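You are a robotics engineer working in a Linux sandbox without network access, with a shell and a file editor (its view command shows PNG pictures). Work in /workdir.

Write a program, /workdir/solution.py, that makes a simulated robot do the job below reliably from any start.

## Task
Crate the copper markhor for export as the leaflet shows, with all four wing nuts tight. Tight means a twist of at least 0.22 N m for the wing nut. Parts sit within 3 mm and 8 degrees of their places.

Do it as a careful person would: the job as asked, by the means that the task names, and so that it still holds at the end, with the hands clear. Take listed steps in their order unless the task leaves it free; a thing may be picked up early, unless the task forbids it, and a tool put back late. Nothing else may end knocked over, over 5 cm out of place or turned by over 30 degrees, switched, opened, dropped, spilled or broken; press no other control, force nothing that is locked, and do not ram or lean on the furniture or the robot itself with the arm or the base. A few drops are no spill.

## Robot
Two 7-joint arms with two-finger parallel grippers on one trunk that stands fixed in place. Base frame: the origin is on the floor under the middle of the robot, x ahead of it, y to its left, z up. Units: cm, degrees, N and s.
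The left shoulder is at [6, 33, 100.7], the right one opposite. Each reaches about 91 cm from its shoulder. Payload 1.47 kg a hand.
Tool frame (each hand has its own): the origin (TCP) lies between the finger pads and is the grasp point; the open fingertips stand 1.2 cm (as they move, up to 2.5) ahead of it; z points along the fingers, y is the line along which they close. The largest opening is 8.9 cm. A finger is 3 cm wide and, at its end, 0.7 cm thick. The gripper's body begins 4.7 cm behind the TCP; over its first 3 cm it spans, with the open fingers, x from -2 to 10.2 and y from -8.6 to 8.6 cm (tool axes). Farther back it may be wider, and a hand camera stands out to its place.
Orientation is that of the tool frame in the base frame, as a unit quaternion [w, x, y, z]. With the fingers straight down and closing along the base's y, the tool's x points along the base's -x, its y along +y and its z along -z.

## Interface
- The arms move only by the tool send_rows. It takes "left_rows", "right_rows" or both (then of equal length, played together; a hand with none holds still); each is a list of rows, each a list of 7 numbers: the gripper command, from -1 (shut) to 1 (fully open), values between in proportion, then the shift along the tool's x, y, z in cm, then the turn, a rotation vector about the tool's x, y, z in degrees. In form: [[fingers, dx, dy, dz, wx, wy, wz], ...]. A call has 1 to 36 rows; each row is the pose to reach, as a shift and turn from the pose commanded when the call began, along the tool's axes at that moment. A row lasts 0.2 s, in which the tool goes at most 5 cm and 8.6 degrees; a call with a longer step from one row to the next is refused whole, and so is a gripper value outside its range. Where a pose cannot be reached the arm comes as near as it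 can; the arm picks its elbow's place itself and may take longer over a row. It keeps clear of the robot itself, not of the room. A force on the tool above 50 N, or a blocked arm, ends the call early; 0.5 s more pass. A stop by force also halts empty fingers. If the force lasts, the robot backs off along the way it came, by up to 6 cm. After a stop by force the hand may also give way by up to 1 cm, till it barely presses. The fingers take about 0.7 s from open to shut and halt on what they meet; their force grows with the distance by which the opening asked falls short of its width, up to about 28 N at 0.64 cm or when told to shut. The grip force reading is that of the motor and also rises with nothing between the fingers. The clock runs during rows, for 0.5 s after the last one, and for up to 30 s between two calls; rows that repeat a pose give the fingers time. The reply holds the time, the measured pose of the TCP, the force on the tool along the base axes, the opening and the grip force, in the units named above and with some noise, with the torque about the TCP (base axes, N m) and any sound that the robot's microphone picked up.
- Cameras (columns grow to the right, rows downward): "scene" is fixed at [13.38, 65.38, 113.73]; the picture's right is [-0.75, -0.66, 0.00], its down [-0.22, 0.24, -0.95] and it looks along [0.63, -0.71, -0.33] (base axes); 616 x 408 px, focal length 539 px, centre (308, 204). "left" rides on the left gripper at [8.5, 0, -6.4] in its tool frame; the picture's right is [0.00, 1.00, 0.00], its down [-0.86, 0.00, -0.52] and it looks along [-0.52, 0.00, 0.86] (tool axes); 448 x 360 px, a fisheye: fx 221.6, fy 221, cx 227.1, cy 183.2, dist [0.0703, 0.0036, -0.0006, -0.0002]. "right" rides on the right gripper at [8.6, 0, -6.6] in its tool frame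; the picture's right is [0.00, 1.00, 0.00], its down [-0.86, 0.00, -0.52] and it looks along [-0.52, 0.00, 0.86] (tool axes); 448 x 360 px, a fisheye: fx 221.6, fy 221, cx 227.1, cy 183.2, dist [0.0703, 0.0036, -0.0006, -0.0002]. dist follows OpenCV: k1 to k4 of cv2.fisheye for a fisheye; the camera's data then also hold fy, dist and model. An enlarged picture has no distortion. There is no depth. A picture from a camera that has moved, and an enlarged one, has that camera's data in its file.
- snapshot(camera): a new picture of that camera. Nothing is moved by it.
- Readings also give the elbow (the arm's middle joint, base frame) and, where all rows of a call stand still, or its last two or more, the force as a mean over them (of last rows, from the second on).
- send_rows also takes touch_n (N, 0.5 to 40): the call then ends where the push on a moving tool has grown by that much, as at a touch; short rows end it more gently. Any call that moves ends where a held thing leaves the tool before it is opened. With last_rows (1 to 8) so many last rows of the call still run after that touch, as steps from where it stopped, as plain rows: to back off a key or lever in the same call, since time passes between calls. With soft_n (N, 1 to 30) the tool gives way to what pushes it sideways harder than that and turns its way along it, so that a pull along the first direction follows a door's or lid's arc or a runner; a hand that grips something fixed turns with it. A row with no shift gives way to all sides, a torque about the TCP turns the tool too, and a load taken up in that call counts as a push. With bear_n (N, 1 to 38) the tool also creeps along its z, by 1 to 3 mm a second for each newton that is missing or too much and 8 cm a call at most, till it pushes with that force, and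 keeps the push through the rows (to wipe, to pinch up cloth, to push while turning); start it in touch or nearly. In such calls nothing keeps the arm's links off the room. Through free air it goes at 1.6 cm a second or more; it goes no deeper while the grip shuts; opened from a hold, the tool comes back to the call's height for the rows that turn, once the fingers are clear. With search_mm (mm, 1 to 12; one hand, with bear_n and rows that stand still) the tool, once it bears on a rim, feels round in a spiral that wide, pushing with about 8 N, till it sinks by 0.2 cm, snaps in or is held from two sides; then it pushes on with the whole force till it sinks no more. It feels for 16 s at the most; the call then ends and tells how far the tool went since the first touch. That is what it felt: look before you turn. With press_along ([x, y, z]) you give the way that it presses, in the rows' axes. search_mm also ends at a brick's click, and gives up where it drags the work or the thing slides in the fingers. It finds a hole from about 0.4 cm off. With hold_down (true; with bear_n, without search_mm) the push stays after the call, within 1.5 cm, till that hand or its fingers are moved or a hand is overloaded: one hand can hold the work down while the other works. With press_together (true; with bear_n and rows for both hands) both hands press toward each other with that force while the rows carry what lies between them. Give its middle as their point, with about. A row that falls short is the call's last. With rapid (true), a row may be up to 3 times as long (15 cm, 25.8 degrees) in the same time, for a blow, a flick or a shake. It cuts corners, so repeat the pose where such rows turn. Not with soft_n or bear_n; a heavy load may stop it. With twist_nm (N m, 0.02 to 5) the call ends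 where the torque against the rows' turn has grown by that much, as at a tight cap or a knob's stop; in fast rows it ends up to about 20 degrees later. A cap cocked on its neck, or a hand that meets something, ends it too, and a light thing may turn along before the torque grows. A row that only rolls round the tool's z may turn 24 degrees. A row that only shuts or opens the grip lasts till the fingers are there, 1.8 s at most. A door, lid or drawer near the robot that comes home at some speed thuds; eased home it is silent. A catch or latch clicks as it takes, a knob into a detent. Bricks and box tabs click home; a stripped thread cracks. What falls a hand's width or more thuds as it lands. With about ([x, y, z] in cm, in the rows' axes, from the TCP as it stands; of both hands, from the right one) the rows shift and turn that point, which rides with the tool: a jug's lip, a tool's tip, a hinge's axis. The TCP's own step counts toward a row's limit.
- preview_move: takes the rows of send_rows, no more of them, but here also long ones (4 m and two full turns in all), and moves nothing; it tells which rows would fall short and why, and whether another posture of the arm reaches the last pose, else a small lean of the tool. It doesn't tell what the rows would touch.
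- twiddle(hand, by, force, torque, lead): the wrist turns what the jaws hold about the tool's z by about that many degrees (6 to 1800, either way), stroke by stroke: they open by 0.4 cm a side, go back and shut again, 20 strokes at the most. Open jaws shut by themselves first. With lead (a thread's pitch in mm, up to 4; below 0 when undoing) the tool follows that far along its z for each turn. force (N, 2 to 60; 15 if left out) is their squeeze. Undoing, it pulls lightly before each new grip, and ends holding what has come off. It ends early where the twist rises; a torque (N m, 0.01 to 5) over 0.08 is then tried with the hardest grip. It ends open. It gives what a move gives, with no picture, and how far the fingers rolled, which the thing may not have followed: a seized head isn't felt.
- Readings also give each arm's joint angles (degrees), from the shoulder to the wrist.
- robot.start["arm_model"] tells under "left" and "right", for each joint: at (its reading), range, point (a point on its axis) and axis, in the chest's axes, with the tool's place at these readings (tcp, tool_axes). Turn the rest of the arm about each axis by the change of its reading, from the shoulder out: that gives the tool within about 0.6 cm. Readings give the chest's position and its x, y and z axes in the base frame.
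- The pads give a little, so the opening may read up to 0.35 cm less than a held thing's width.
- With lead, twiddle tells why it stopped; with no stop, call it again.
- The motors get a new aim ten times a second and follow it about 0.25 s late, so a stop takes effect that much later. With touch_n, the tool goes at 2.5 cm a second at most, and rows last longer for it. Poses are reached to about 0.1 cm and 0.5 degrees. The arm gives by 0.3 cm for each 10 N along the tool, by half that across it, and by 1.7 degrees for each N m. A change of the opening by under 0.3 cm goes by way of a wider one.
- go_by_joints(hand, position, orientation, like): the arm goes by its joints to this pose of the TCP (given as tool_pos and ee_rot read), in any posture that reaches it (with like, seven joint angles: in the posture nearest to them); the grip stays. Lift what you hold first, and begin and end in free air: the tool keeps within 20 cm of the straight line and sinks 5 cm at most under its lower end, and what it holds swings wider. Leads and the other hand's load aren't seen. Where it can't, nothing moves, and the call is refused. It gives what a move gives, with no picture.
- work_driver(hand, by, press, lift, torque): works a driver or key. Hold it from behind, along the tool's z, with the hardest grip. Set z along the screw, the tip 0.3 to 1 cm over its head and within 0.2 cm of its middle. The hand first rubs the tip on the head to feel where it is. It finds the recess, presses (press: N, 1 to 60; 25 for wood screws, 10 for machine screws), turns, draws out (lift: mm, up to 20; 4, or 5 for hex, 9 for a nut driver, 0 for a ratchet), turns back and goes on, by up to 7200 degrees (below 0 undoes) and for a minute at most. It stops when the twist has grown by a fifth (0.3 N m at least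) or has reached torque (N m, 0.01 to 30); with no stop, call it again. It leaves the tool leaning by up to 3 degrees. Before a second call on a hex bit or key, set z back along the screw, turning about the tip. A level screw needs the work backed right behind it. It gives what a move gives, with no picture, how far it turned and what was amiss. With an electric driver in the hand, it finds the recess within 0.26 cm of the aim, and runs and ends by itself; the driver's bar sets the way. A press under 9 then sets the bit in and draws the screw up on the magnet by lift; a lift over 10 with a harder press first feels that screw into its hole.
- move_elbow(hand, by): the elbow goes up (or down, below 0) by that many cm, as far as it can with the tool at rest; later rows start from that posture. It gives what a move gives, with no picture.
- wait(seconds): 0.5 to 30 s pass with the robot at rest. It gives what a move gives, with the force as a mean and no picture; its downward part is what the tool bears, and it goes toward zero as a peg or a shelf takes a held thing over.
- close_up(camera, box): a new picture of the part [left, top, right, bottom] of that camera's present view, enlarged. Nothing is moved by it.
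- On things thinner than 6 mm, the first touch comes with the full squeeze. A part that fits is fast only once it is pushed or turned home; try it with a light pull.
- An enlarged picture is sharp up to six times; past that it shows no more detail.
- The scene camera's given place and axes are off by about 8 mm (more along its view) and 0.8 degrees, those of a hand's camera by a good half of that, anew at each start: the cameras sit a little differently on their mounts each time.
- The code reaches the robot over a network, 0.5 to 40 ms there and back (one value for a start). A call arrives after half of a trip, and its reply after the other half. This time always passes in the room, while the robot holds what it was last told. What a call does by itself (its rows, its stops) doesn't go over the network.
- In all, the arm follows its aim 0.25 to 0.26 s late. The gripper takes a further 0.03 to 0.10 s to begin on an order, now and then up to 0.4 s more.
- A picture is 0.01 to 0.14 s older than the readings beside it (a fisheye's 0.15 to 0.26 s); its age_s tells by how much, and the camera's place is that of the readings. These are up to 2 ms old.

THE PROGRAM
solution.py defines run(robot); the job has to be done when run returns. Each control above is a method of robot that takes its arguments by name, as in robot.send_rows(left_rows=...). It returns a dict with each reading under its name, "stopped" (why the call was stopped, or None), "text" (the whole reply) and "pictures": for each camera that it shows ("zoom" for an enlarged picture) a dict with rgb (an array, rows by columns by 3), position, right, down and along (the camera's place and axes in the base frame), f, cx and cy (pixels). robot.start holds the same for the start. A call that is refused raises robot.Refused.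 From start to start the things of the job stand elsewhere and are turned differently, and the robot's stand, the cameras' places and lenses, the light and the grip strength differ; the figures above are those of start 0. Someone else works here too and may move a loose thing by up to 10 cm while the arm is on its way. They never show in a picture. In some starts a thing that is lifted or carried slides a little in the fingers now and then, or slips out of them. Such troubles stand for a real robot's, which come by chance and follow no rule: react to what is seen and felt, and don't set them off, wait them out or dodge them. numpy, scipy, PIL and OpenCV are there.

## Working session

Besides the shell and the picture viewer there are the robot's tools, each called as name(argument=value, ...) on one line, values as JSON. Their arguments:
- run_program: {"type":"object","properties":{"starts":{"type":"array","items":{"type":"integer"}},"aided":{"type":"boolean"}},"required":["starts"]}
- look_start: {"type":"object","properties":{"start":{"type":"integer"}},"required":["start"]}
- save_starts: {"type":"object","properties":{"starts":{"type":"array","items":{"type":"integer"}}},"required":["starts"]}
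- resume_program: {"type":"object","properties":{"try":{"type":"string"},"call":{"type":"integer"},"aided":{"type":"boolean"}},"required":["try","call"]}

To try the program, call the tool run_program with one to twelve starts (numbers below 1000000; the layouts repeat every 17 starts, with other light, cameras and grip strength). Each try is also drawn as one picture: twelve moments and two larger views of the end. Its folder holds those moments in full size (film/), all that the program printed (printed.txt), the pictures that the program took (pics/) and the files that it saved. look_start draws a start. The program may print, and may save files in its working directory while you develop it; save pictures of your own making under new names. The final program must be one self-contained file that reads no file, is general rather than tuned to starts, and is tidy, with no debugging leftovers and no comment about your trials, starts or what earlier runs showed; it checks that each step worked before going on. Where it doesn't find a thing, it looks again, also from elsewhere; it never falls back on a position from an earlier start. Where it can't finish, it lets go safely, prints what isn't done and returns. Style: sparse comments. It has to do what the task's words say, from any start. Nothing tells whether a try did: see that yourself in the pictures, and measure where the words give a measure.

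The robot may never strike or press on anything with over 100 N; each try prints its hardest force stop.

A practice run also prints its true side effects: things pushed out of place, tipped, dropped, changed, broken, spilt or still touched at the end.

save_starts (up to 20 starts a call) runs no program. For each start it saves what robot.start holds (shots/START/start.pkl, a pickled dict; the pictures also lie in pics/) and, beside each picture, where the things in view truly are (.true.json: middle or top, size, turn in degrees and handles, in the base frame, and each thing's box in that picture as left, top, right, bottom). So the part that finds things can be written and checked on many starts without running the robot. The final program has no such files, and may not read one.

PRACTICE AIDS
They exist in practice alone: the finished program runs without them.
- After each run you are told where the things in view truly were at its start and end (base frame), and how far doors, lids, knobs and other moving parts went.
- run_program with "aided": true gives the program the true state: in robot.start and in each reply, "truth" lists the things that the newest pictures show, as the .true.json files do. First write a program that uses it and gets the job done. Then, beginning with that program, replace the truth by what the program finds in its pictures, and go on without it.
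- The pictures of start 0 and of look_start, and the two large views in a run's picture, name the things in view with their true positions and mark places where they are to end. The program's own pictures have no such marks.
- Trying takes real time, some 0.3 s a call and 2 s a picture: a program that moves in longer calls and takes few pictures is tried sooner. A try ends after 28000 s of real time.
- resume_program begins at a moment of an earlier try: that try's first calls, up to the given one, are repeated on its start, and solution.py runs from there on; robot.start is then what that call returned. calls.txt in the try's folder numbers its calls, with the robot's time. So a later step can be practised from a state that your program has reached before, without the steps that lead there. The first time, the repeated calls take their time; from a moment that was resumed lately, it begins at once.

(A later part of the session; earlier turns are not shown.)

```bash
cd /workdir; cat src/a_geom.py src/e_arm.py src/i_run.py
```

```text
"""Crates the markhor: foam bed, markhor, posts, two tiers of slats, lid, wing nuts.

Lengths are in cm, angles in degrees; poses are 4x4 matrices in the base frame.
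"""
import copy
import itertools
from collections import Counter, namedtuple

import cv2
import numpy as np
from scipy.ndimage import maximum_filter1d
from scipy.spatial import cKDTree
from scipy.spatial.transform import Rotation


class Trouble(Exception):
    """A step did not work."""


class Impasse(Exception):
    """The job cannot go on."""


# ---------------------------------------------------------------- geometry

def pose(at=(0, 0, 0), turn=(0, 0, 0)):
    T = np.eye(4)
    T[:3, :3] = Rotation.from_rotvec(np.radians(turn)).as_matrix()
    T[:3, 3] = at
    return T


def flat(x=0, y=0, z=0, yaw=0):
    return pose((x, y, z), (0, 0, yaw))


def pointing(azimuth, tilt=0, lean=0):
    """Fingers down, camera toward the azimuth; tilted toward the camera and leant along the jaws."""
    return flat(yaw=azimuth) @ pose(turn=(0, -tilt, 0)) @ pose(turn=(180 + lean, 0, 0))


def inverse(T):
    return np.linalg.inv(T)


def apply(T, points):
    return np.asarray(points, float) @ T[:3, :3].T + T[:3, 3]


def moved(T, by):
    return pose(by) @ T


def lifted(T, dz):
    return moved(T, (0, 0, dz))


def turn_of(T):
    return np.degrees(Rotation.from_matrix(T[:3, :3]).as_rotvec())


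def yaw_of(T):
    return np.degrees(np.arctan2(T[1, 0], T[0, 0]))


def tilt_of(T):
    return np.degrees(np.arccos(np.clip(T[2, 2], -1, 1)))


def wrap(angle, period=360):
    return (angle + period / 2) % period - period / 2


def sine(angle):
    return np.sin(np.radians(angle))


def norm(v):
    return np.linalg.norm(v, axis=-1)


def unit(v):
    return v / np.maximum(norm(v), 1e-12)[..., None]


def apart(A, B):
    return norm(A[:3, 3] - B[:3, 3])


def as_boxes(rows):
    return np.sort(np.array(rows, float).reshape(-1, 3, 2), axis=2)


def corners_of(boxes):
    return np.array([corner for box in boxes for corner in itertools.product(*box)])


def depth_in(points, boxes):
    """How deep each point lies in the boxes; negative outside."""
    if not len(boxes):
        return np.full(len(points), -99.0)
    out = np.maximum(boxes[None, :, :, 0] - points[:, None], points[:, None] - boxes[None, :, :, 1])
    return -(norm(np.maximum(out, 0)) + np.minimum(out.max(2), 0)).min(1)


def hidden(points, eye, boxes):
    """Whether the boxes stand between each point and the eye."""
    way = eye - points
    way = np.where(abs(way) < 1e-9, 1e-9, way)
    enter, leave = 0, 1
    for k in range(3):
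        a, b = ((boxes[:, k, end] - points[:, k, None]) / way[:, k, None] for end in (0, 1))
        enter, leave = np.maximum(enter, np.minimum(a, b)), np.minimum(leave, np.maximum(a, b))
    return (leave > enter).any(1)


def along(a, b, step):
    a, b = np.array(a, float), np.array(b, float)
    n = max(1, int(norm(b[:3] - a[:3]) / step))
    return a + (b - a) * ((np.arange(n) + 0.5) / n)[:, None]


def points_in(box):
    spans = [along([low], [high], 0.8)[:, 0] for low, high in box]
    return np.array(list(itertools.product(*spans)))


class Shape:
    """A part as boxes, level rings (x, y, z, radius), lines and round limbs (two such rings)."""

    def __init__(self, boxes=(), rings=(), lines=(), limbs=(), cover=(), step=0.3, period=180, height=0, colour=None):
        """It looks the same when turned by the period and, if it has a height, when upside down."""
        self.colour = colour
        flips = [np.eye(4)] + [pose((0, 0, height), (180, 0, 0))] * bool(height)
        self.turns = [flip @ flat(yaw=yaw) for flip in flips for yaw in range(0, 360, period)]
        self.boxes = as_boxes(list(boxes) + list(cover))
        rows = [row for box in as_boxes(boxes) for row in self.box_edges(box, step)]
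        for x, y, z, r in rings:
            for a in np.linspace(0, 2 * np.pi, 16, endpoint=False):
                rows.append([x + r * np.cos(a), y + r * np.sin(a), z, -np.sin(a), np.cos(a), 0, 0, 0, 0.02])
        for a, b in lines:
            rows += [[*p, *unit(np.subtract(b, a)), 0, 0, 0.02] for p in along(a, b, step)]
        self.edges = np.array(rows).reshape(-1, 9)
        self.balls = np.array([[*p, *unit(np.subtract(b, a)[:3]), k] for k, (a, b) in enumerate(limbs)
                               for p in along(a, b, step)]).reshape(-1, 8)
        self.inner = np.concatenate([self.balls[:, :3], *map(points_in, self.boxes)])
        self.core = np.c_[self.inner, -self.gap(self.inner)]
        self.finish()

    def finish(self):
        self.hull = np.r_[np.c_[self.edges[::2, :3], np.zeros(len(self.edges[::2]))], self.balls[:, :4]]
        self.body = np.r_[self.edges[:, :3], self.balls[:, :3], corners_of(self.boxes).reshape(-1, 3)]
        self.bounds = np.array([self.body.min(0), self.body.max(0)])
        self.corners = corners_of([self.bounds.T])
        self.middle = self.bounds.mean(0)

    def joined(self, other, T, seen=True):
        """With another shape added, at a pose that is square to the axes; unless seen it only hides."""
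        whole = copy.copy(self)
        corners = apply(T, other.boxes.transpose(0, 2, 1)).transpose(0, 2, 1)
        whole.boxes = np.r_[self.boxes, np.sort(corners, axis=2)]
        if seen:
            edges = other.edges.reshape(-1, 3, 3) @ T[:3, :3].T
            edges[:, 0] += T[:3, 3]
            whole.edges = np.r_[self.edges, edges.reshape(-1, 9)]
        whole.finish()
        return whole

    def resting(self, turn, floor=0):
        """The pose in which it lies turned so, over the origin and with its lowest point on the floor."""
        T = pose(turn=turn)
        T[:3, 3] = -apply(T, self.middle)
        return lifted(T, floor - apply(T, self.body)[:, 2].min())

    def gap(self, points, axes=3):
        """How far the points are from the shape; with two axes, as seen from above."""
        to_balls = norm(points[:, None, :axes] - self.balls[:, :axes]) - self.balls[:, 3]
        return np.minimum(-depth_in(points[:, :axes], self.boxes[:, :axes]), to_balls.min(1, initial=99))

    def misfit(self, T, goal):
        """How far the pose is from the goal: along x and y, in height at the worst corner, and in angle."""
        off = min((inverse(goal) @ T @ turn for turn in self.turns), key=lambda D: norm(turn_of(D)))
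        shifts = apply(off, self.corners) - self.corners
        return abs(np.r_[shifts.mean(0)[:2], abs(shifts[:, 2]).max(), norm(turn_of(off))])

    def box_edges(self, box, step):
        axes = np.eye(3)
        for i, j, k in (0, 1, 2), (1, 2, 0), (2, 0, 1):
            for sj, sk in itertools.product((0, 1), repeat=2):
                base = axes[j] * box[j, sj] + axes[k] * box[k, sk]
                points = along(base + axes[i] * box[i, 0], base + axes[i] * box[i, 1], step)
                u, v = 0.02 * axes[j] * (2 * sj - 1), 0.02 * axes[k] * (2 * sk - 1)
                sharp = np.all([depth_in(points + d, self.boxes) < 0 for d in (u - v, v - u, u + v)], 0)
                yield from ([*p, *axes[i], *(u + v)] for p in points[sharp])

    def outline(self, eye):
        """Points and directions of the edges seen from the eye."""
        edges = self.edges[~hidden(self.edges[:, :3] + self.edges[:, 6:], eye, self.boxes), :6]
        if len(self.balls):
            centre, radius, axis, limb = np.split(self.balls, [3, 4, 7], axis=1)
            side = radius * unit(np.cross(eye - centre, axis))
            rim, axis, limb = np.r_[centre + side, centre - side], np.r_[axis, -axis], np.r_[limb, limb]
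            off = norm(np.cross(centre[None] - rim[:, None], unit(eye - rim)[:, None]))
            covered = ((off < radius.T - 0.02) & (limb != limb[:len(centre)].T)).any(1)
            edges = np.r_[edges, np.c_[rim, axis][~covered & ~hidden(rim, eye, self.boxes)]]
        return edges[:, :3], edges[:, 3:]


# ---------------------------------------------------------------- the robot

OPEN = 8.88
ARM_SPAN, WRIST_BACK, WRIST_ASIDE = 64.88, 24.7, 7.6


def fingertip(width):
    """How far the fingertips stand ahead of the TCP."""
    return 2.5 - 5.5 * (1 - np.sqrt(1 - ((width / 2 - 0.82) / 5.5) ** 2))


def gripper_boxes(width, margin=0.0):
    """The gripper in its tool frame, grown by the margin everywhere but between the pads."""
    w, tip = width / 2 + 1.3 * margin, fingertip(width)
    rows = [[-2.5, 2.5, -5.2, 5.2, -14, -4.7], [-3.7, 3.7, -4.8, 4.8, -24, -9], [-5.8, -3, -1.5, 1.5, -12, -7.5]]
    for i in SIGNS:
        rows += [[-1.5, 1.5, i * w, i * (w + 0.7), tip - 5, tip],
                 [-1.1, 1.1, i * w, i * (w + 1.35), tip - 5, tip - 1.3],
                 [-1.6, 1.6, i * w, i * (w + 1.6), tip - 7, tip - 3.9],
                 [-0.9, 0.9, i * w, i * (w + 3.2), tip - 7, tip - 4.7],
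                 [-0.9, 0.9, i * w, i * (5.2 + 0.8 * w), tip - 9.5, tip - 5.7]]
    return as_boxes(rows) + [-margin, margin]


def hand_boxes(width):
    """The gripper with its camera."""
    return np.r_[gripper_boxes(width), as_boxes([[7.3, 10.6, -1.7, 1.7, -10.5, -6], [3, 8, -0.8, 0.8, -13, -8.3]])]


class Camera:
    def __init__(self, arm):
        self.arm, self.rig, self.name = arm, arm.rig, arm.side
        self.error, self.gain = np.eye(4), np.ones(3, np.float32)
        self.wide = View(self.rig.robot.start["pictures"][self.name], self, [])
        self.mount = inverse(arm.pose) @ self.wide.given

    def take(self, points=None):
        """A picture, enlarged around the points."""
        box = None
        if points is not None:
            size = np.array(self.wide.image.shape[1::-1])
            uv = np.clip(self.wide.pixels(points, self.arm.pose @ self.mount @ self.error), 0, size)
            side = np.clip(np.ptp(uv, axis=0).max() + 16, 70, None)
            if side < 320:
                corner = np.clip((uv.min(0) + uv.max(0) - side) / 2, 0, size - side)
                box = [int(v) for v in (*corner, *(corner + side))]
        reply = self.rig.robot.close_up(camera=self.name, box=box) if box else self.rig.robot.snapshot(camera=self.name)
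        screens = [(gripper_boxes(arm.width, 0.2), arm.pose) for arm in self.rig.arms.values()]
        view = View(reply["pictures"]["zoom" if box else self.name], self, screens)
        view.given = moved(view.given, self.arm.offset)
        return view


class Arm:
    def __init__(self, rig, side):
        self.rig, self.side, self.grip, self.offset = rig, side, 1.0, np.zeros(3)
        self.sign = 1 if side == "left" else -1
        self.held = self.clasp = self.hold = None
        self.model = rig.reading["arm_model"][side]
        self.chest = pose(rig.reading["chest position"])
        self.chest[:3, :3] = np.array(rig.reading["chest axes"]).T
        self.shoulder = apply(self.chest, self.model["point"][1])
        self.camera = Camera(self)

    def read(self, name):
        return np.array(self.rig.reading[f"{self.side}_{name}"], float)

    @property
    def pose(self):
        T = pose(self.read("tool_pos") + self.offset)
        T[:3, :3] = Rotation.from_quat(np.roll(self.read("ee_rot"), -1)).as_matrix()
        return T

    @property
    def width(self):
        return float(self.read("gripper_width"))

    @property
    def load(self):
        """The pose of the thing that is held."""
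        return self.pose @ inverse(self.hold)

    def bearing(self, point):
        return np.degrees(np.arctan2(point[1] - self.shoulder[1], point[0] - self.shoulder[0]))

    def roll(self, T):
        return wrap(yaw_of(T) - self.bearing(T[:3, 3]))

    def spare(self, T):
        """How much reach is left at this pose of the tool."""
        way = T[:3, 3] - WRIST_BACK * T[:3, 2] - self.shoulder
        ahead = way @ T[:3, 2]
        return ARM_SPAN - np.hypot(ahead, norm(way - ahead * T[:3, 2]) - WRIST_ASIDE)

    def can_take(self, T, rise):
        """Whether the hand can work at this pose and rise from it."""
        spares = self.spare(T), self.spare(lifted(T, rise))
        return tilt_of(T) > 117 and abs(self.roll(T)) < 150 and min(spares) > 0.8 and max(spares) < 32

    def posture(self, goal):
        """Joint angles for the pose, with the elbow up and the arm untwisted."""
        M = self.model
        goal = inverse(self.chest) @ goal
        facing = np.degrees(np.arctan2(goal[1, 3] - M["point"][1][1], goal[0, 3] - M["point"][1][0]))
        q = np.array([-self.sign * facing, 30, 0, 90, 0, 55, self.sign * wrap(yaw_of(goal) - facing)])
        for it in range(60):
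            T, axes, points = np.eye(4), [], []
            for axis, point, angle in zip(unit(np.array(M["axis"])), np.array(M["point"]), q - M["at"]):
                axes.append(T[:3, :3] @ axis)
                points.append(apply(T, point))
                T = T @ pose(point, axis * angle) @ pose(-point)
            T = T @ pose(M["tcp"])
            T[:3, :3] = T[:3, :3] @ np.array(M["tool_axes"]).T
            miss = np.r_[goal[:3, 3] - T[:3, 3], 20 * np.radians(turn_of(goal @ inverse(T)))]
            J = np.r_[np.cross(axes, T[:3, 3] - np.array(points)).T, 20 * np.array(axes).T]
            K = J.T @ np.linalg.inv(J @ J.T + 0.5 * np.eye(6))
            untwist = -np.radians(q) * [0, 0, 0.3, 0, 0.1, 0, 0] * (it < 45)
            step = K @ miss + untwist - K @ J @ untwist
            q = q + np.degrees(step * min(1, 0.3 / max(abs(step).max(), 1e-9)))
        return q

    def reachable(self, T, spare=0.8):
        while self.spare(T) < spare:
            T = moved(T, unit(self.shoulder - T[:3, 3]) * [0.3, 0.3, 0])
        return T

    def between(self, A, B, shifted, turned):
        """A pose on the way from A to B, rolled the way round that the wrist allows."""
        yaw = self.roll(B) - self.roll(A) + self.bearing(B[:3, 3]) - self.bearing(A[:3, 3])
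        rest = turn_of(inverse(flat(yaw=yaw) @ A) @ B)
        T = flat(yaw=yaw * turned) @ A @ pose(turn=rest * turned)
        T[:3, 3] = A[:3, 3] + (B - A)[:3, 3] * shifted
        return T

    def send(self, rows, **options):
        return self.rig.call("send_rows", **{f"{self.side}_rows": rows}, **options)

    def follow(self, way, speed=4.0, still=0, **options):
        """Moves through poses that lie close together, with a soft start and end; tells if it was stopped."""
        way = [self.pose, *way]
        steps = [inverse(A) @ B for A, B in zip(way, way[1:])]
        effort = np.cumsum([0] + [max(norm(S[:3, 3]), norm(turn_of(S)) / 2) / speed + 1e-6 for S in steps])
        calls = int(effort[-1] / min(22, 80 / speed)) + 1
        count = int(1.5 * effort[-1] / calls) + 1
        t = np.arange(1, count + 1) / count
        for call in range(calls):
            back, rows = inverse(self.pose), []
            for at in np.interp((call + t * t * (3 - 2 * t)) / calls * effort[-1], effort, range(len(way))):
                k = min(int(at), len(steps) - 1)
                S = back @ way[k] @ pose(steps[k][:3, 3] * (at - k), turn_of(steps[k]) * (at - k))
                rows.append([self.grip, *S[:3, 3].tolist(), *turn_of(S).tolist()])
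            if self.send(rows + rows[-1:] * still, **options):
                return True
        return False

    def go(self, goal, speed=4.0, **options):
        now = self.pose
        return self.follow([self.between(now, goal, s, s) for s in np.linspace(0.05, 1, 20)], speed, **options)

    def arrived(self, goal):
        if apart(self.pose, goal) > 1 or norm(turn_of(inverse(goal) @ self.pose)) > 4:
            raise Trouble(f"the {self.side} arm did not get where it was sent")

    def travel(self, goal, speed=4.0):
        self.go(goal, speed)
        self.arrived(goal)

    def push(self, goal, force):
        """Moves gently till something resists twice over; gives the distance that is left."""
        way = unit((self.pose - goal)[:3, 3])
        for _ in range(6):
            before = self.pose
            if not self.go(goal, 2, touch_n=force) or apart(self.pose, before) < 0.6 or apart(self.pose, goal) < 0.6:
                break
        return (self.pose - goal)[:3, 3] @ way

    def feel_in(self, force, search):
        """Feels round for the way down; tells whether the tool sank."""
        before = self.pose
        self.send([[self.grip] + [0] * 6] * 3, bear_n=force, search_mm=search, press_along=(-before[2, :3]).tolist())
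        note("felt", (self.pose - before)[:3, 3], self.read("contact_force"))  #D
        return self.pose[2, 3] < before[2, 3] - 0.2

    def spin(self, angle, step, **options):
        """Rolls the tool about its own axis; tells if it was stopped."""
        count = int(np.ceil(abs(angle) / step))
        return self.send([[self.grip, 0, 0, 0, 0, 0, angle * (k + 1) / count] for k in range(count)], **options)

    def twist(self):
        """The torque that resists a clockwise turn, as the mean of a few readings."""
        readings = [self.read("wrist_torque")[2]]
        for _ in range(2):
            self.rig.rest()
            readings.append(self.read("wrist_torque")[2])
        return np.mean(readings)

    def swing(self, goal):
        """A move by the joints, through free air."""
        quat = np.roll(Rotation.from_matrix(goal[:3, :3]).as_quat(), 1)
        try:
            self.rig.call("go_by_joints", hand=self.side, position=goal[:3, 3].tolist(),
                          orientation=quat.tolist(), like=self.posture(goal).tolist())
        except Trouble:
            self.go(goal)
        self.arrived(goal)

    def settle(self, goal, point=(0, 0, 0), within=0.04):
        """Small corrections till the point, which rides with the tool, is where the goal has it."""
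        for _ in range(5):
            if norm((apply(self.pose, point) - apply(goal, point))[:2]) < within and apart(self.pose, goal) < 0.3:
                break
            self.go(goal, 1.5, still=1)

    def jaws(self, width):
        """Sets the opening; 0 grips."""
        grip = float(np.clip(2 * width / OPEN - 1, -1, 1))
        if grip != self.grip:
            self.grip, self.held = grip, None
            self.send([[grip, 0, 0, 0, 0, 0, 0]])

    def viewpoint(self, point, distance, azimuth, tilt=31, lean=0):
        """The tool pose from which the hand's camera looks at the point."""
        T = pointing(azimuth, tilt, lean)
        return moved(T, np.array(point) - apply(T @ self.camera.mount, (0, 0, distance)))


class Rig:
    def __init__(self, robot):
        self.robot, self.reading = robot, robot.start
        self.arms = {side: Arm(self, side) for side in ("left", "right")}

    def call(self, name, **arguments):
        try:
            self.reading = getattr(self.robot, name)(**arguments)
        except self.robot.Refused as refusal:
            raise Trouble(f"a move was refused ({refusal})") from None
        stopped = self.reading["stopped"]
        for arm in self.arms.values():
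            if arm.held and arm.width < 0.15:
                thing, arm.held = arm.held, None
                thing.pose = arm.load
                raise Trouble(f"the {thing.kind} slipped out of the {arm.side} hand")
        if stopped and "left the tool" in stopped:
            raise Trouble("something slipped out of a hand")
        return stopped

    def rest(self):
        self.call("wait", seconds=0.5)


def run(robot):
    job = Job(robot)
    try:
        job.work()
        print("The markhor is crated and all four wing nuts are tight.")
    except Exception as reason:
        print(f"Stopped: {reason}. Not done: {job.not_done()}.")
    job.stand_clear()
```

```bash
cd /workdir; cat src/z_dev.py; cat ed.py; ls runs | tail -15; ls tmp | head -80
```

```text
# DEV
import pickle, time as _time, os
_SHOTS=[]; _T0=_time.time(); _N=[0]
def _fmt(a):
    if isinstance(a,np.ndarray) and a.shape==(4,4): return '<%.2f %.2f %.2f|%.1f %.1f %.1f>'%(*a[:3,3],*turn_of(a))
    if isinstance(a,np.ndarray): return '['+' '.join('%.2f'%v for v in a.ravel())+']'
    if isinstance(a,(float,np.floating)): return '%.2f'%a
    return str(a)[:150]
def note(*a):
    with open('notes.txt','a') as f: print(_N[0],*map(_fmt,a),file=f)
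def show(view,kind,T,screens=(),tag=''):
    im=np.clip(view.image*view.camera.gain,0,255).astype(np.uint8); S=SHAPES[kind] if isinstance(kind,str) else kind; kind=kind if isinstance(kind,str) else 'crate'
    X=apply(T,S.outline(apply(inverse(T),view.eye))[0]); X=X[view.shows(X,screens)]
    for u in view.pixels(X): cv2.circle(im,tuple(int(v) for v in np.round(u*16)),11,(255,0,255),-1,cv2.LINE_AA,4)
    os.makedirs('show',exist_ok=True); cv2.imwrite('show/%04d_%s_%s.jpg'%(_N[0],kind.replace(' ',''),view.camera.name[0]+tag),im[...,::-1])
_take=Camera.take
def _take2(self,points=None):
    v=_take(self,points); os.makedirs('views',exist_ok=True)
    pickle.dump(dict(P=_LAST[0],name=self.name,error=self.error,gain=self.gain,screens=v.screens,given=v.given),open('views/%04d.pkl'%_N[0],'wb')); return v
Camera.take=_take2
_LAST=[None]
class _Proxy:
    def __init__(s,r,start): s.r=r; s.start=start; s.Refused=r.Refused
    def __getattr__(s,name):
        def f(**k):
            r=getattr(s.r,name)(**k); _N[0]+=1
            if r.get('pictures'): _LAST[0]=list(r['pictures'].values())[0]
            if r.get('truth'): s.truth=r['truth']
            if 'out of reach' in r['text']: note('  ~ out of reach')
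            if (r.get('stopped') and 'by as much as was asked' not in r['stopped']) or 'sound' in r['text'].lower() or 'heard' in r['text'].lower(): note('  ~',(r.get('stopped') or '').split(';')[0][11:],[l for l in r['text'].split('\n') if 'sound' in l.lower() or 'heard' in l.lower()])
            with open('texts.txt','a') as g: print(_N[0],name,{a:b for a,b in k.items() if 'rows' not in a},r['text'].replace('\n',' | '),file=g)
            return r
        return f
def save_state(job):
    th=lambda t:(t.kind,t.pose,t.strayed,t.place)
    pickle.dump(dict(table=job.table,crate=job.crate,home=job.home,bias=job.bias,spots=job.spots,loose=[th(t) for t in job.loose],built=[th(t) for t in job.built],cams={k:(a.camera.error,a.camera.gain,a.offset) for k,a in job.rig.arms.items()},reading={k:v for k,v in job.rig.reading.items() if k!='pictures'}),open('state_%d.pkl'%_N[0],'wb'))
    note('== %d built; real %.0f s, clock %.0f'%(len(job.built),_time.time()-_T0,job.rig.reading['clock']))
def make_job(robot):
    pickle.dump(robot.start,open('start.pkl','wb')); _DROP['rng']=np.random.default_rng(seed_of(robot)); return Job(_Proxy(robot,robot.start))
def dev(f):
    import traceback
    try: f()
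    except Exception as t:
        note('FAILED',type(t).__name__,t); print('FAILED',t); open('trace.txt','w').write(traceback.format_exc())
_DROP={'in':None,'want':{},'p':1.0,'rows':22}
_send=Arm.send
def _send2(self,rows,**o):
    if _DROP['in'] is not None and _DROP.get('arm') is self:
        if self.grip>-1 or o or not self.held: _DROP['want'][_DROP['kind']]+=1; _DROP['in']=None
        elif _DROP['in']<len(rows) and (self.pose@pose(rows[min(_DROP['in']+3,len(rows)-1)][1:4]))[0,3]<55: _DROP['want'][_DROP['kind']]+=1; _DROP['in']=None
        elif _DROP['in']<len(rows):
            k=_DROP['in']; _DROP['in']=None; g=float(np.clip(2*(self.width+0.7)/OPEN-1,-1,1))
            rows=[list(r) for r in rows[:k+4]]
            for r in rows[k:]: r[0]=g
            thing,self.held=self.held,None
            self.rig.call('send_rows',**{f'{self.side}_rows':rows}); self.rig.call('send_rows',**{f'{self.side}_rows':[[g]+[0]*6]*2}); self.grip=g
            thing.pose=self.load; note('FORCED DROP',thing.kind,thing.pose); raise Trouble(f"forced drop of the {thing.kind}")
        else: _DROP['in']-=len(rows)
    return _send(self,rows,**o)
Arm.send=_send2
_grasp=Handler.grasp
def _grasp2(self,plan):
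    _grasp(self,plan); k=plan.thing.kind
    if _DROP['want'].get(k,0)>0 and not plan.thing.strayed and _DROP['rng'].random()<(1 if COUNTS[k]==1 else _DROP['p']):
        _DROP['want'][k]-=1; _DROP.update(arm=plan.arm,kind=k); _DROP['in']=int(_DROP['rng'].integers(_DROP.get('from',2),_DROP['rows']))
Handler.grasp=_grasp2
def seed_of(robot): return int(robot.start['pictures']['scene']['rgb'].sum())
def until(job,built,troubles=99):
    adv,rec,n=job.advance,job.recover,[0]
    def advance(): return len(job.built)<built and adv()
    def recover():
        n[0]+=1
        if n[0]>troubles: raise Impasse('dev stop')
        rec()
    job.advance,job.recover=advance,recover
def displace(job,built,shift):
    adv=job.advance; done=[]
    def advance():
        global WORKPLACE
        if len(job.built)==built and not done:
            done.append(1); W=WORKPLACE; WORKPLACE=W@flat(*shift)
            try: job.draw_near()
            finally: WORKPLACE=W
            note('DISPLACED'); return True
        return adv()
    job.advance=advance
A,B,C,D,E,F,G,H=['/workdir/src/'+n+'.py' for n in('a_geom','b_parts','c_vision','d_find','e_arm','f_bench','g_hands','h_job')]
def sub(path,old,new,count=1):
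    s=open(path).read(); assert old in s,(path,old); open(path,'w').write(s.replace(old,new,count))
def between(path,start,end,new):
    s=open(path).read(); a=s.index(start); b=s.index(end,a) if end else len(s); open(path,'w').write(s[:a]+new+s[b:])
038_start20
038_start31
038_start47
039_start200
039_start201
039_start202
039_start203
039_start204
039_start205
039_start206
039_start207
039_start208
039_start209
039_start210
039_start211
a.png
an038.py
b.png
body.py
e1.py
e2.py
e3.py
e4.py
ed1.py
ed2.py
f_old.py
g_old.py
held.pkl
m.png
m1.png
nut2.py
nut3.pkl
nut3.py
nut4.py
nutset.py
o
o1
o2
occ.npy
prof
t1.py
t2.py
t3.py
t4.py
t_mk.py
```

```bash
cd /workdir; awk '/== 15 built/{p=1} p' runs/039_start201/notes.txt | grep -v "shares" | head -150 | cut -c1-170
```

```text
959 == 15 built; real 1667 s, clock 1133
959 choose wing nut right <0.00 0.00 2.85|180.0 0.0 0.0> <51.05 -14.56 84.70|0.0 0.0 1.3> 0.31
964 crate right 0.84 <57.24 -5.16 73.77|-0.1 0.0 1.5>
965 crate right 0.84 <57.24 -5.14 73.76|0.0 0.0 1.5>
966 crate right 0.85 <57.24 -5.15 73.76|0.0 0.0 1.5>
967 crate left 0.72 <57.40 -5.25 73.83|-0.3 -0.0 1.6>
972 check wing nut 1.00 <-0.35 -0.13 0.00|0.0 0.0 2.6>
975 gripped wing nut 1.42 <0.04 0.04 0.00|-0.2 -0.0 -0.2> [0.30 0.90 1.20]
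981 crate left 0.81 <57.08 -5.07 73.76|0.0 0.0 0.9>
983 rod 0.98 0.77 [0.13 -0.16 0.00] [-0.04 -0.11 0.00]
983 sight wing nut 0.88 <-0.05 -0.04 0.06|0.0 -0.1 -16.0>
986 down <0.08 0.02 0.47|-0.0 0.0 0.2> [-0.70 1.00 0.00]
987   ~ row 3 (right hand): it sank and bears again, or is held from two sides []
987 felt [0.09 -0.12 -0.63] [0.40 0.10 0.20]
988 down <-0.06 0.04 -0.16|-0.1 -0.0 -0.2> [0.50 0.70 1.00]
990 crate left 0.82 <56.98 -5.11 73.76|0.0 0.0 0.4>
992 sight wing nut 0.84 <-0.32 0.22 -0.04|-0.1 -0.4 -8.3>
992   off wing nut [0.76 0.08 0.22 8.57]
996 crate left 0.81 <56.91 -5.26 73.76|0.0 0.0 0.7>
998 rod 0.82 0.74 [0.15 -0.03 0.00] [-0.09 -0.13 0.00]
998 sight wing nut 0.79 <-0.80 0.23 -1.01|-0.0 0.4 -9.6>
1004 down <-0.00 0.04 -0.53|-0.1 -0.0 -0.0> [0.50 0.60 -0.40]
1006 crate left 0.83 <56.90 -5.26 73.76|0.0 0.0 0.8>
1008 sight wing nut 0.84 <-0.02 -0.04 -0.06|-0.1 -0.1 -10.7>
1008   off wing nut [0.12 0.34 0.60 1.05]
1012 crate left 0.80 <56.91 -5.26 73.76|0.0 0.0 0.7>
1014 sight wing nut 0.82 <1.50 -0.15 -0.30|-6.6 13.2 -9.9>
1014   off wing nut [1.07 1.33 0.53 60.75]
1018 crate right 0.83 <57.04 -5.34 73.74|-0.0 -0.0 1.1>
1019 crate right 0.82 <57.05 -5.34 73.74|0.0 0.0 1.1>
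1021 crate right 0.81 <57.05 -5.34 73.74|0.0 0.0 1.1>
1022 crate left 0.82 <56.96 -5.22 73.91|-0.1 0.1 0.9>
1024 sight wing nut 0.84 <-0.10 -0.01 -0.14|-0.9 1.9 0.3>
1024   off wing nut [1.00 1.25 0.72 61.01]
1028 crate left 0.84 <57.04 -5.32 73.73|-0.0 -0.1 1.1>
1029 crate left 0.81 <57.02 -5.32 73.74|0.0 0.0 1.1>
1031 crate left 0.82 <57.02 -5.32 73.74|0.0 0.0 1.1>
1032 crate right 0.80 <57.08 -5.33 73.77|-0.1 -0.3 1.0>
1034 sight wing nut 0.83 <-0.01 0.01 0.06|-0.7 0.5 -1.2>
1034   off wing nut [1.03 1.25 0.70 62.29]
1034 TROUBLE the wing nut does not sit in its place
1038 crate right 0.78 <57.03 -5.31 73.76|-0.0 -0.0 1.1>
1039 crate right 0.81 <57.03 -5.31 73.75|0.0 0.0 1.1>
1048 guess wing nut 0.61 [49.76 -13.57 85.18] 17.24
1057 examine wing nut 0.72 [49.76 -13.54 85.41] 17.29
1057 guess wing nut 0.38 [50.17 -17.87 73.87] 88.24
1066 examine wing nut 0.54 [49.49 -16.63 76.02] 82.32
1066 choose wing nut right <0.00 0.00 2.85|180.0 0.0 0.0> <50.86 -14.78 84.60|0.0 0.0 1.1> 0.48
1069 crate right 0.82 <57.06 -5.31 73.77|-0.1 -0.0 1.1>
1070 crate right 0.82 <57.06 -5.31 73.77|0.0 0.0 1.1>
1071 crate right 0.81 <57.06 -5.30 73.77|0.0 0.0 1.1>
1072 crate left 0.80 <56.98 -5.19 73.89|-0.1 0.1 1.0>
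1077 check wing nut 0.98 <-0.27 -0.26 0.00|0.0 0.0 -1.7>
1080 gripped wing nut 1.39 <0.06 -0.03 0.01|-0.1 0.3 0.2> [-0.40 0.00 -0.30]
1086 crate left 0.79 <57.06 -5.30 73.77|0.0 0.0 1.1>
1088 rod 0.90 0.62 [-0.29 -0.05 0.00] [0.38 -1.71 0.00]
1088 sight wing nut 0.96 <-0.10 -0.04 -0.07|-0.1 -0.9 -1.1>
1092   ~ row 2 (right hand): the force on the tool changed by as much as was asked ['heard: thud']
1092 down <0.04 -0.03 0.94|-0.1 0.3 0.1> [0.60 -0.40 -0.20]
1093   ~ row 3 (right hand): it sank and bears again, or is held from two sides []
1093 felt [-0.02 -0.31 -1.18] [-0.20 0.70 0.10]
1094 down <-0.16 0.20 -0.24|-0.0 -0.1 -0.4> [1.00 0.50 0.20]
1096 crate left 0.80 <56.99 -5.36 73.77|0.0 0.0 1.0>
1098 sight wing nut 0.94 <0.03 -0.07 0.10|0.0 -0.7 -2.7>
1098   off wing nut [0.17 0.09 0.17 1.99]
1102 crate left 0.81 <57.00 -5.37 73.77|0.0 0.0 1.0>
1104 sight wing nut 0.94 <-0.10 0.05 -0.08|-0.9 -0.7 -1.6>
1104   off wing nut [0.01 0.12 0.23 50.64]
1104 == 16 built; real 1927 s, clock 1300
1104 choose wing nut right <0.00 0.00 2.85|180.0 0.0 0.0> <63.19 4.08 84.62|0.0 0.0 1.0> 0.36
1109 crate right 0.81 <56.96 -5.37 73.75|-0.1 0.0 0.9>
1110 crate right 0.81 <56.96 -5.36 73.75|0.0 0.0 0.9>
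1111 crate right 0.83 <56.97 -5.38 73.75|0.0 0.0 0.9>
1112 crate left 0.80 <56.91 -5.21 73.91|-0.1 0.1 0.8>
1117 check wing nut 0.99 <-0.19 -0.21 0.00|0.0 0.0 -6.9>
1120 gripped wing nut 1.40 <0.05 -0.04 -0.04|-0.2 -0.3 -0.1> [0.30 -0.90 -0.10]
1126 crate left 0.80 <56.97 -5.37 73.75|0.0 0.0 1.0>
1128 rod 1.00 0.88 [0.05 0.04 0.00] [-0.04 0.03 0.00]
1128 sight wing nut 0.94 <0.11 -0.06 0.16|0.0 0.5 -1.1>
1130 down <0.00 -0.01 -0.03|-0.1 0.1 0.2> [-0.30 -1.20 0.30]
1132 crate left 0.79 <56.96 -5.37 73.75|0.0 0.0 1.1>
1134 sight wing nut 0.90 <-0.00 -0.01 0.06|0.0 0.5 -0.8>
1134   off wing nut [0.04 0.05 0.04 0.76]
1138 crate left 0.80 <56.96 -5.36 73.75|0.0 0.0 1.1>
1140 sight wing nut 0.87 <0.16 -0.05 0.08|0.2 0.2 -0.9>
1140   off wing nut [0.09 0.13 0.36 38.88]
1140 == 17 built; real 1991 s, clock 1341
1140 choose wing nut right <0.00 0.00 2.85|180.0 0.0 0.0> <50.43 3.86 84.60|0.0 0.0 1.1> 0.20
1145 crate right 0.80 <56.94 -5.38 73.76|-0.1 -0.0 1.0>
1146 crate right 0.78 <56.94 -5.38 73.76|0.0 0.0 1.0>
1147 crate right 0.78 <56.94 -5.38 73.76|0.0 0.0 1.0>
1148 crate left 0.80 <56.89 -5.22 73.91|-0.1 0.1 0.9>
1153 check wing nut 0.98 <-0.09 0.16 0.00|0.0 0.0 -0.5>
1156 gripped wing nut 1.40 <0.04 -0.04 -0.11|-0.1 -0.1 0.3> [-0.20 -0.60 0.00]
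1161 crate left 0.83 <56.93 -5.36 73.76|0.0 0.0 1.1>
1163 rod 0.98 0.90 [0.01 0.05 0.00] [-0.05 0.05 0.00]
1163 sight wing nut 0.94 <0.18 -0.03 0.28|0.0 -0.1 0.4>
1166 down <0.01 0.05 -0.04|-0.2 -0.1 -0.2> [0.60 -0.30 0.60]
1168 crate left 0.82 <56.89 -5.36 73.76|0.0 0.0 1.2>
1170 sight wing nut 0.93 <0.06 -0.05 0.05|0.0 0.3 1.6>
1170   off wing nut [0.04 0.05 0.03 0.79]
1174 crate left 0.81 <56.88 -5.36 73.76|0.0 0.0 1.3>
1176 sight wing nut 0.93 <0.09 -0.05 0.09|-0.1 0.4 0.4>
1176   off wing nut [0.04 0.09 0.39 30.95]
1176 == 18 built; real 2049 s, clock 1379
1187 guess wing nut 0.40 [51.24 -18.34 84.93] 115.25
1196 examine wing nut 0.50 [54.21 -16.83 75.86] 2.97
1196 guess wing nut 0.37 [66.24 -12.20 74.18] 10.58
1205 examine wing nut 0.57 [66.91 -12.78 74.37] 3.60
1205 guess wing nut 0.37 [71.79 -17.63 74.11] 80.31
1214 examine wing nut 0.66 [74.13 -17.51 74.23] 1.12
1214 guess wing nut 0.35 [49.13 -13.18 84.77] 12.18
1223 examine wing nut 0.36 [51.96 -17.50 83.95] 120.38
1232 guess wing nut 0.51 [73.03 -17.61 74.44] 7.03
1241 examine wing nut 0.69 [73.67 -17.53 74.58] 1.15
1241 guess wing nut 0.38 [77.23 -17.69 74.61] 12.69
1250 examine wing nut 0.74 [77.20 -17.55 74.69] 8.77
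1250 guess wing nut 0.35 [66.83 -16.32 74.48] 76.26
1259 examine wing nut 0.56 [66.87 -12.64 74.90] 2.31
1268 guess wing nut 0.35 [66.17 -2.88 75.48] 5.95
1277 examine wing nut 0.86 [65.19 0.19 74.47] 3.25
1277 TROUBLE the wing nut is out of reach
1280 crate right 0.78 <56.90 -5.39 73.75|-0.1 -0.0 1.2>
1281 crate right 0.77 <56.89 -5.38 73.75|0.0 0.0 1.2>
1291 guess wing nut 0.42 [65.81 2.16 74.31] 141.80
1300 examine wing nut 0.88 [65.21 -0.04 74.81] 1.36
1300 TROUBLE the wing nut is out of reach
1304 crate right 0.78 <56.91 -5.38 73.75|-0.1 -0.0 1.2>
1305 crate right 0.76 <56.91 -5.37 73.75|0.0 0.0 1.2>
1314 guess wing nut 0.39 [74.39 16.60 74.75] 123.20
1323 examine wing nut 0.71 [76.87 16.47 74.38] 0.51
1332 guess wing nut 0.42 [49.92 -18.22 84.55] 95.93
1341 examine wing nut 0.37 [49.29 -16.43 82.51] 92.39
1341 guess wing nut 0.39 [49.18 -13.18 85.22] 3.32
1350 examine wing nut 0.41 [49.46 -12.99 85.72] 17.14
1350 guess wing nut 0.38 [60.70 -16.76 74.53] 3.92
1359 examine wing nut 0.74 [60.43 -16.72 74.39] 0.45
1359 guess wing nut 0.36 [71.73 -17.56 74.15] 86.37
1368 examine wing nut 0.63 [72.07 -17.55 74.52] 2.63
1377 guess wing nut 0.50 [74.49 -17.56 74.35] 6.84
1386 examine wing nut 0.72 [76.33 -17.53 74.58] 1.21
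1395 guess wing nut 0.41 [66.14 -1.61 75.23] 4.07
1404 examine wing nut 0.53 [65.51 0.74 85.20] 3.02
1404 guess wing nut 0.34 [66.48 5.11 74.39] 87.44
1413 examine wing nut 0.84 [65.18 2.71 74.74] 2.83
1413 TROUBLE the wing nut is out of reach
1416 crate right 0.75 <56.93 -5.36 73.74|-0.1 -0.0 1.2>
1417 crate right 0.76 <56.93 -5.35 73.73|0.0 0.0 1.2>
1427 guess wing nut 0.47 [66.29 -4.21 74.10] 4.01
1436 examine wing nut 0.44 [66.60 -5.24 74.36] 1.15
```

```bash
cd /workdir; cat tmp/nutset.py tmp/nut4.py; cat tmp/an038.py; cat off.py
```

```text
exec(open('/workdir/off.py').read())
import re,os
def nutset(pattern='039_*'):
    out=[]
    for d in sorted(glob.glob('/workdir/runs/'+pattern)):
        if not os.path.exists(d+'/notes.txt'): continue
        L=open(d+'/notes.txt').read().split('\n'); k=0
        for l in L:
            if ' check wing nut' in l: out.append((os.path.basename(d),int(l.split()[0]),'check',0)); k=0
            if ' sight wing nut' in l: out.append((os.path.basename(d),int(l.split()[0])-1,'sight',k)); k+=1
            if re.match(r'\d+ nut \[',l): out.append((os.path.basename(d),int(l.split()[0]),'nut',0))
    return out
def tool_of(v): return v.screens[0 if v.camera.name=='left' else 1][1]
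def width_of(v): return 2*(v.screens[0 if v.camera.name=='left' else 1][0][8][1,0]+0.2-0.26)
if __name__=='__main__':
    V=views('039_start201',982,1013,1034)+views('039_start206',772)+views('039_start208',846,888)
    ims=[]
    for v in V:
        print(v.camera.name,v.P['rgb'].shape,v.focal,width_of(v))
        ims.append(cv2.resize(v.P['rgb'],(660,660),interpolation=cv2.INTER_CUBIC))
    sheet(ims,3,'/workdir/tmp/a.png')
__m=__name__; __name__='x'
exec(open('/workdir/tmp/nut3.py').read()); __name__=__m
H,R=pickle.load(open('/workdir/tmp/nut3.pkl','rb'))
cases=[(H[i],R[i],R[i+1],R[i+2]) for i in range(len(R)-2) if (R[i][0],R[i+1][0],R[i+2][0])==('high','low','free') and R[i+2][2]>.8 and H[i][1]!=1087]
top=ROD_TOP-.15
M={'a':Shape(rings=[(0,0,top,.2)],step=.04,limbs=[((0,0,LID_TOP+.1,.3),(0,0,top-.12,.3))]),
   'b':Shape(rings=[(0,0,top,.2),(0,0,LID_TOP-.05,.38)],step=.04,limbs=[((0,0,LID_TOP+.1,.3),(0,0,top-.12,.3))],cover=[[-.25,.25,-.25,.25,LID_TOP,top-.1]]),
   'c':Shape(rings=[(0,0,top,.2),(0,0,top-.11,.3),(0,0,LID_TOP-.05,.38)],step=.04,limbs=[((0,0,LID_TOP+.1,.3),(0,0,top-.12,.3))],cover=[[-.2,.2,-.2,.2,LID_TOP,top-.12]])}
def two(c):
    a,hi,lo,fr=c; v,=views(a[0],a[1]); out={}
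    for k,S in M.items():
        Rd,r=trace(S,hi[5],v,(.25,.25,0,0,0,0),[(CLOSE_NUT.boxes+[-.08,.08],hi[1]),(as_boxes([[-.6,.6,-.6,.6,0,.8]]),hi[1])])
        d=(lo[1][:3,3]-Rd[:3,3])@lo[6][:3,:3]; dz=(inverse(lo[6])@lo[1])[2,3]
        out[k]=(d[0]-dz*1.07,d[1],r,overlay(v,[(S,Rd)])[:200,130:330])
    return out
if __name__=='__main__':
    from multiprocessing import Pool
    O=Pool(2).map(two,cases)
    for k in M:
        X=np.array([o[k][:3] for o in O]); print(k,X.mean(0),X.std(0),np.median(abs(X-np.median(X,0)),0),X[:,2].min())
    sheet([o[k][3] for k in M for o in O[8:28]],10,'/workdir/tmp/a.png',1)
import re,glob,sys,numpy as np
for d in sorted(glob.glob('runs/%s_*'%sys.argv[1])):
    L=open(d+'/notes.txt').read().split('\n')
    cl=[float(l.split()[3]) for l in L if ' crate left ' in l]; cr=[float(l.split()[3]) for l in L if ' crate right ' in l]
    print(d,'crate left min',sorted(cl)[:4],'right',sorted(cr)[:4])
    for k in ('foam','markhor','post','long slat','short slat','lid','wing nut'):
        o=[[float(v) for v in re.search(r'\[(.*)\]',l).group(1).split()] for l in L if ' off '+k in l]
        s=[float(l.split(k)[1].split()[0]) for l in L if ' sight '+k in l]
        c=[float(l.split(k)[1].split()[0]) for l in L if ' check '+k in l]
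        if o: print('    ',k,'off max',np.max(o,0),'sight min',min(s),'check min',min(c))
    for l in L:
        if 'TROUBLE' in l: print('   !!',l)
# offline harness: a Job without a robot, from a saved state
import sys,pickle,glob,time
src=''.join(open(f).read() for f in sorted(glob.glob('/workdir/src/[a-h]_*.py'))); exec(src)
exec(open('/workdir/dv.py').read().split("except FileNotFoundError: pass\n")[1])
def job_at(run,n):
    class R: start=pickle.load(open(f'/workdir/runs/{run}/start.pkl','rb')); Refused=KeyError
    job=Job(R); S=pickle.load(open(f'/workdir/runs/{run}/state_{n}.pkl','rb'))
    def th(k,T,s,p):
        t=Thing(k,T,s); t.place=None if p is None else min((q for kk,q in LEAFLET if kk==k),key=lambda q:apart(q,p)); return t
    job.table,job.crate,job.home,job.bias,job.spots=[S[k] for k in('table','crate','home','bias','spots')]
    job.loose,job.built=[[th(*t) for t in S[k]] for k in('loose','built')]
    for k,(e,g,o) in S['cams'].items(): a=job.rig.arms[k]; a.camera.error,a.camera.gain,a.offset=e,g,o
    job.rig.reading=S['reading']; return job
def views(run,*ns): return [lv(f'/workdir/runs/{run}/views/{n:04d}.pkl') for n in ns]
```

```bash
cd /workdir; nproc; for d in runs/*; do if [ -f $d/notes.txt ] && [ -d $d/views ]; then grep -H "examine wing nut" $d/notes.txt | awk '$5>0.7'; fi; done | sed 's#runs/##; s#/notes.txt##' | tail -70
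```

```text
2
039_start200:639 examine wing nut 0.97 [52.21 -20.80 74.92] 0.60
039_start201:1057 examine wing nut 0.72 [49.76 -13.54 85.41] 17.29
039_start201:1250 examine wing nut 0.74 [77.20 -17.55 74.69] 8.77
039_start201:1277 examine wing nut 0.86 [65.19 0.19 74.47] 3.25
039_start201:1300 examine wing nut 0.88 [65.21 -0.04 74.81] 1.36
039_start201:1323 examine wing nut 0.71 [76.87 16.47 74.38] 0.51
039_start201:1359 examine wing nut 0.74 [60.43 -16.72 74.39] 0.45
039_start201:1386 examine wing nut 0.72 [76.33 -17.53 74.58] 1.21
039_start201:1413 examine wing nut 0.84 [65.18 2.71 74.74] 2.83
039_start201:1454 examine wing nut 0.73 [83.22 16.50 74.19] 1.37
039_start201:1463 examine wing nut 0.73 [77.06 16.45 74.07] 4.62
039_start201:1527 examine wing nut 0.72 [76.27 -17.56 74.54] 0.57
039_start201:1545 examine wing nut 0.72 [77.24 -17.55 74.62] 1.77
039_start201:1609 examine wing nut 0.75 [59.57 35.70 74.40] 18.51
039_start201:1635 examine wing nut 0.75 [63.14 25.99 73.97] 2.40
039_start201:1644 examine wing nut 0.76 [59.50 35.69 74.17] 0.53
039_start201:1675 examine wing nut 0.74 [63.06 26.00 74.07] 2.84
039_start201:1684 examine wing nut 0.77 [59.51 35.71 74.02] 0.49
039_start201:1710 examine wing nut 0.74 [63.03 25.99 74.06] 2.15
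039_start201:1719 examine wing nut 0.73 [59.51 35.69 74.18] 1.66
039_start201:1728 examine wing nut 0.74 [59.58 26.00 74.01] 2.88
039_start201:1783 examine wing nut 0.72 [76.16 -17.51 74.71] 1.55
039_start201:1792 examine wing nut 0.72 [76.12 -17.55 74.54] 1.08
039_start201:1838 examine wing nut 0.73 [59.62 35.68 74.02] 1.05
039_start201:1856 examine wing nut 0.74 [65.82 35.67 74.18] 1.11
039_start201:1865 examine wing nut 0.79 [59.53 35.69 74.04] 0.68
039_start201:1892 examine wing nut 0.73 [63.04 25.99 74.04] 2.26
039_start201:1910 examine wing nut 0.73 [63.08 35.68 74.18] 1.65
039_start201:1919 examine wing nut 0.77 [59.51 35.68 74.06] 0.66
039_start201:1952 examine wing nut 0.73 [59.51 35.68 74.11] 2.36
039_start201:1961 examine wing nut 0.77 [59.51 35.70 74.05] 0.16
039_start201:1994 examine wing nut 0.76 [63.05 25.97 74.06] 3.07
039_start201:2020 examine wing nut 0.76 [59.50 35.69 73.99] 0.65
039_start201:2044 examine wing nut 0.75 [59.58 25.96 74.04] 3.16
039_start201:2070 examine wing nut 0.77 [63.04 35.69 73.98] 0.54
039_start201:2096 examine wing nut 0.75 [63.03 25.99 74.12] 3.17
039_start201:2105 examine wing nut 0.75 [63.05 25.96 74.01] 3.03
039_start201:2131 examine wing nut 0.74 [56.85 35.67 74.02] 0.65
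039_start201:2140 examine wing nut 0.75 [59.50 35.69 74.05] 0.19
039_start202:861 examine wing nut 0.94 [62.88 -36.75 74.84] 0.54
039_start203:799 examine wing nut 0.97 [62.41 -27.22 74.93] 0.63
039_start205:871 examine wing nut 0.95 [58.42 -44.91 74.94] 0.33
039_start206:876 examine wing nut 0.71 [77.20 16.42 74.24] 1.00
039_start206:1035 examine wing nut 0.73 [77.69 -17.59 74.89] 1.00
039_start206:1071 examine wing nut 0.73 [67.12 -12.63 74.93] 4.86
039_start206:1090 examine wing nut 0.90 [57.65 12.90 74.72] 90.31
039_start206:1119 examine wing nut 0.93 [76.59 -30.58 74.94] 0.92
039_start208:1195 examine wing nut 0.79 [59.47 35.67 74.19] 1.61
039_start208:1230 examine wing nut 0.76 [59.55 35.69 74.19] 3.82
039_start208:1256 examine wing nut 0.75 [59.50 35.66 74.41] 1.43
039_start208:1265 examine wing nut 0.77 [62.98 35.67 74.16] 1.45
039_start208:1291 examine wing nut 0.74 [62.80 25.98 74.25] 1.95
039_start208:1300 examine wing nut 0.76 [59.53 35.69 74.16] 1.73
039_start208:1326 examine wing nut 0.74 [59.54 25.99 74.16] 4.41
039_start208:1335 examine wing nut 0.74 [59.73 35.72 74.27] 2.40
039_start208:1344 examine wing nut 0.72 [59.45 35.65 74.35] 2.66
039_start208:1481 examine wing nut 0.76 [59.43 35.70 74.40] 0.83
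039_start208:1521 examine wing nut 0.76 [59.53 35.68 74.19] 2.56
039_start208:1547 examine wing nut 0.74 [59.55 25.99 74.18] 4.33
039_start208:1556 examine wing nut 0.76 [59.44 35.68 74.27] 1.34
039_start208:1587 examine wing nut 0.77 [59.56 35.70 74.18] 1.53
039_start208:1613 examine wing nut 0.71 [59.22 25.99 74.19] 1.25
039_start208:1622 examine wing nut 0.77 [59.52 35.67 74.26] 1.29
039_start208:1653 examine wing nut 0.78 [59.50 35.68 74.11] 1.69
039_start208:1679 examine wing nut 0.74 [63.00 26.00 74.09] 0.81
039_start208:1688 examine wing nut 0.72 [62.97 25.98 74.21] 0.74
039_start208:1697 examine wing nut 0.74 [59.49 25.96 74.18] 2.91
039_start208:1706 examine wing nut 0.78 [59.54 35.69 74.15] 2.23
039_start208:1730 examine wing nut 0.77 [59.49 35.66 74.21] 1.08
039_start210:914 examine wing nut 0.97 [64.61 -20.18 74.95] 0.71
```

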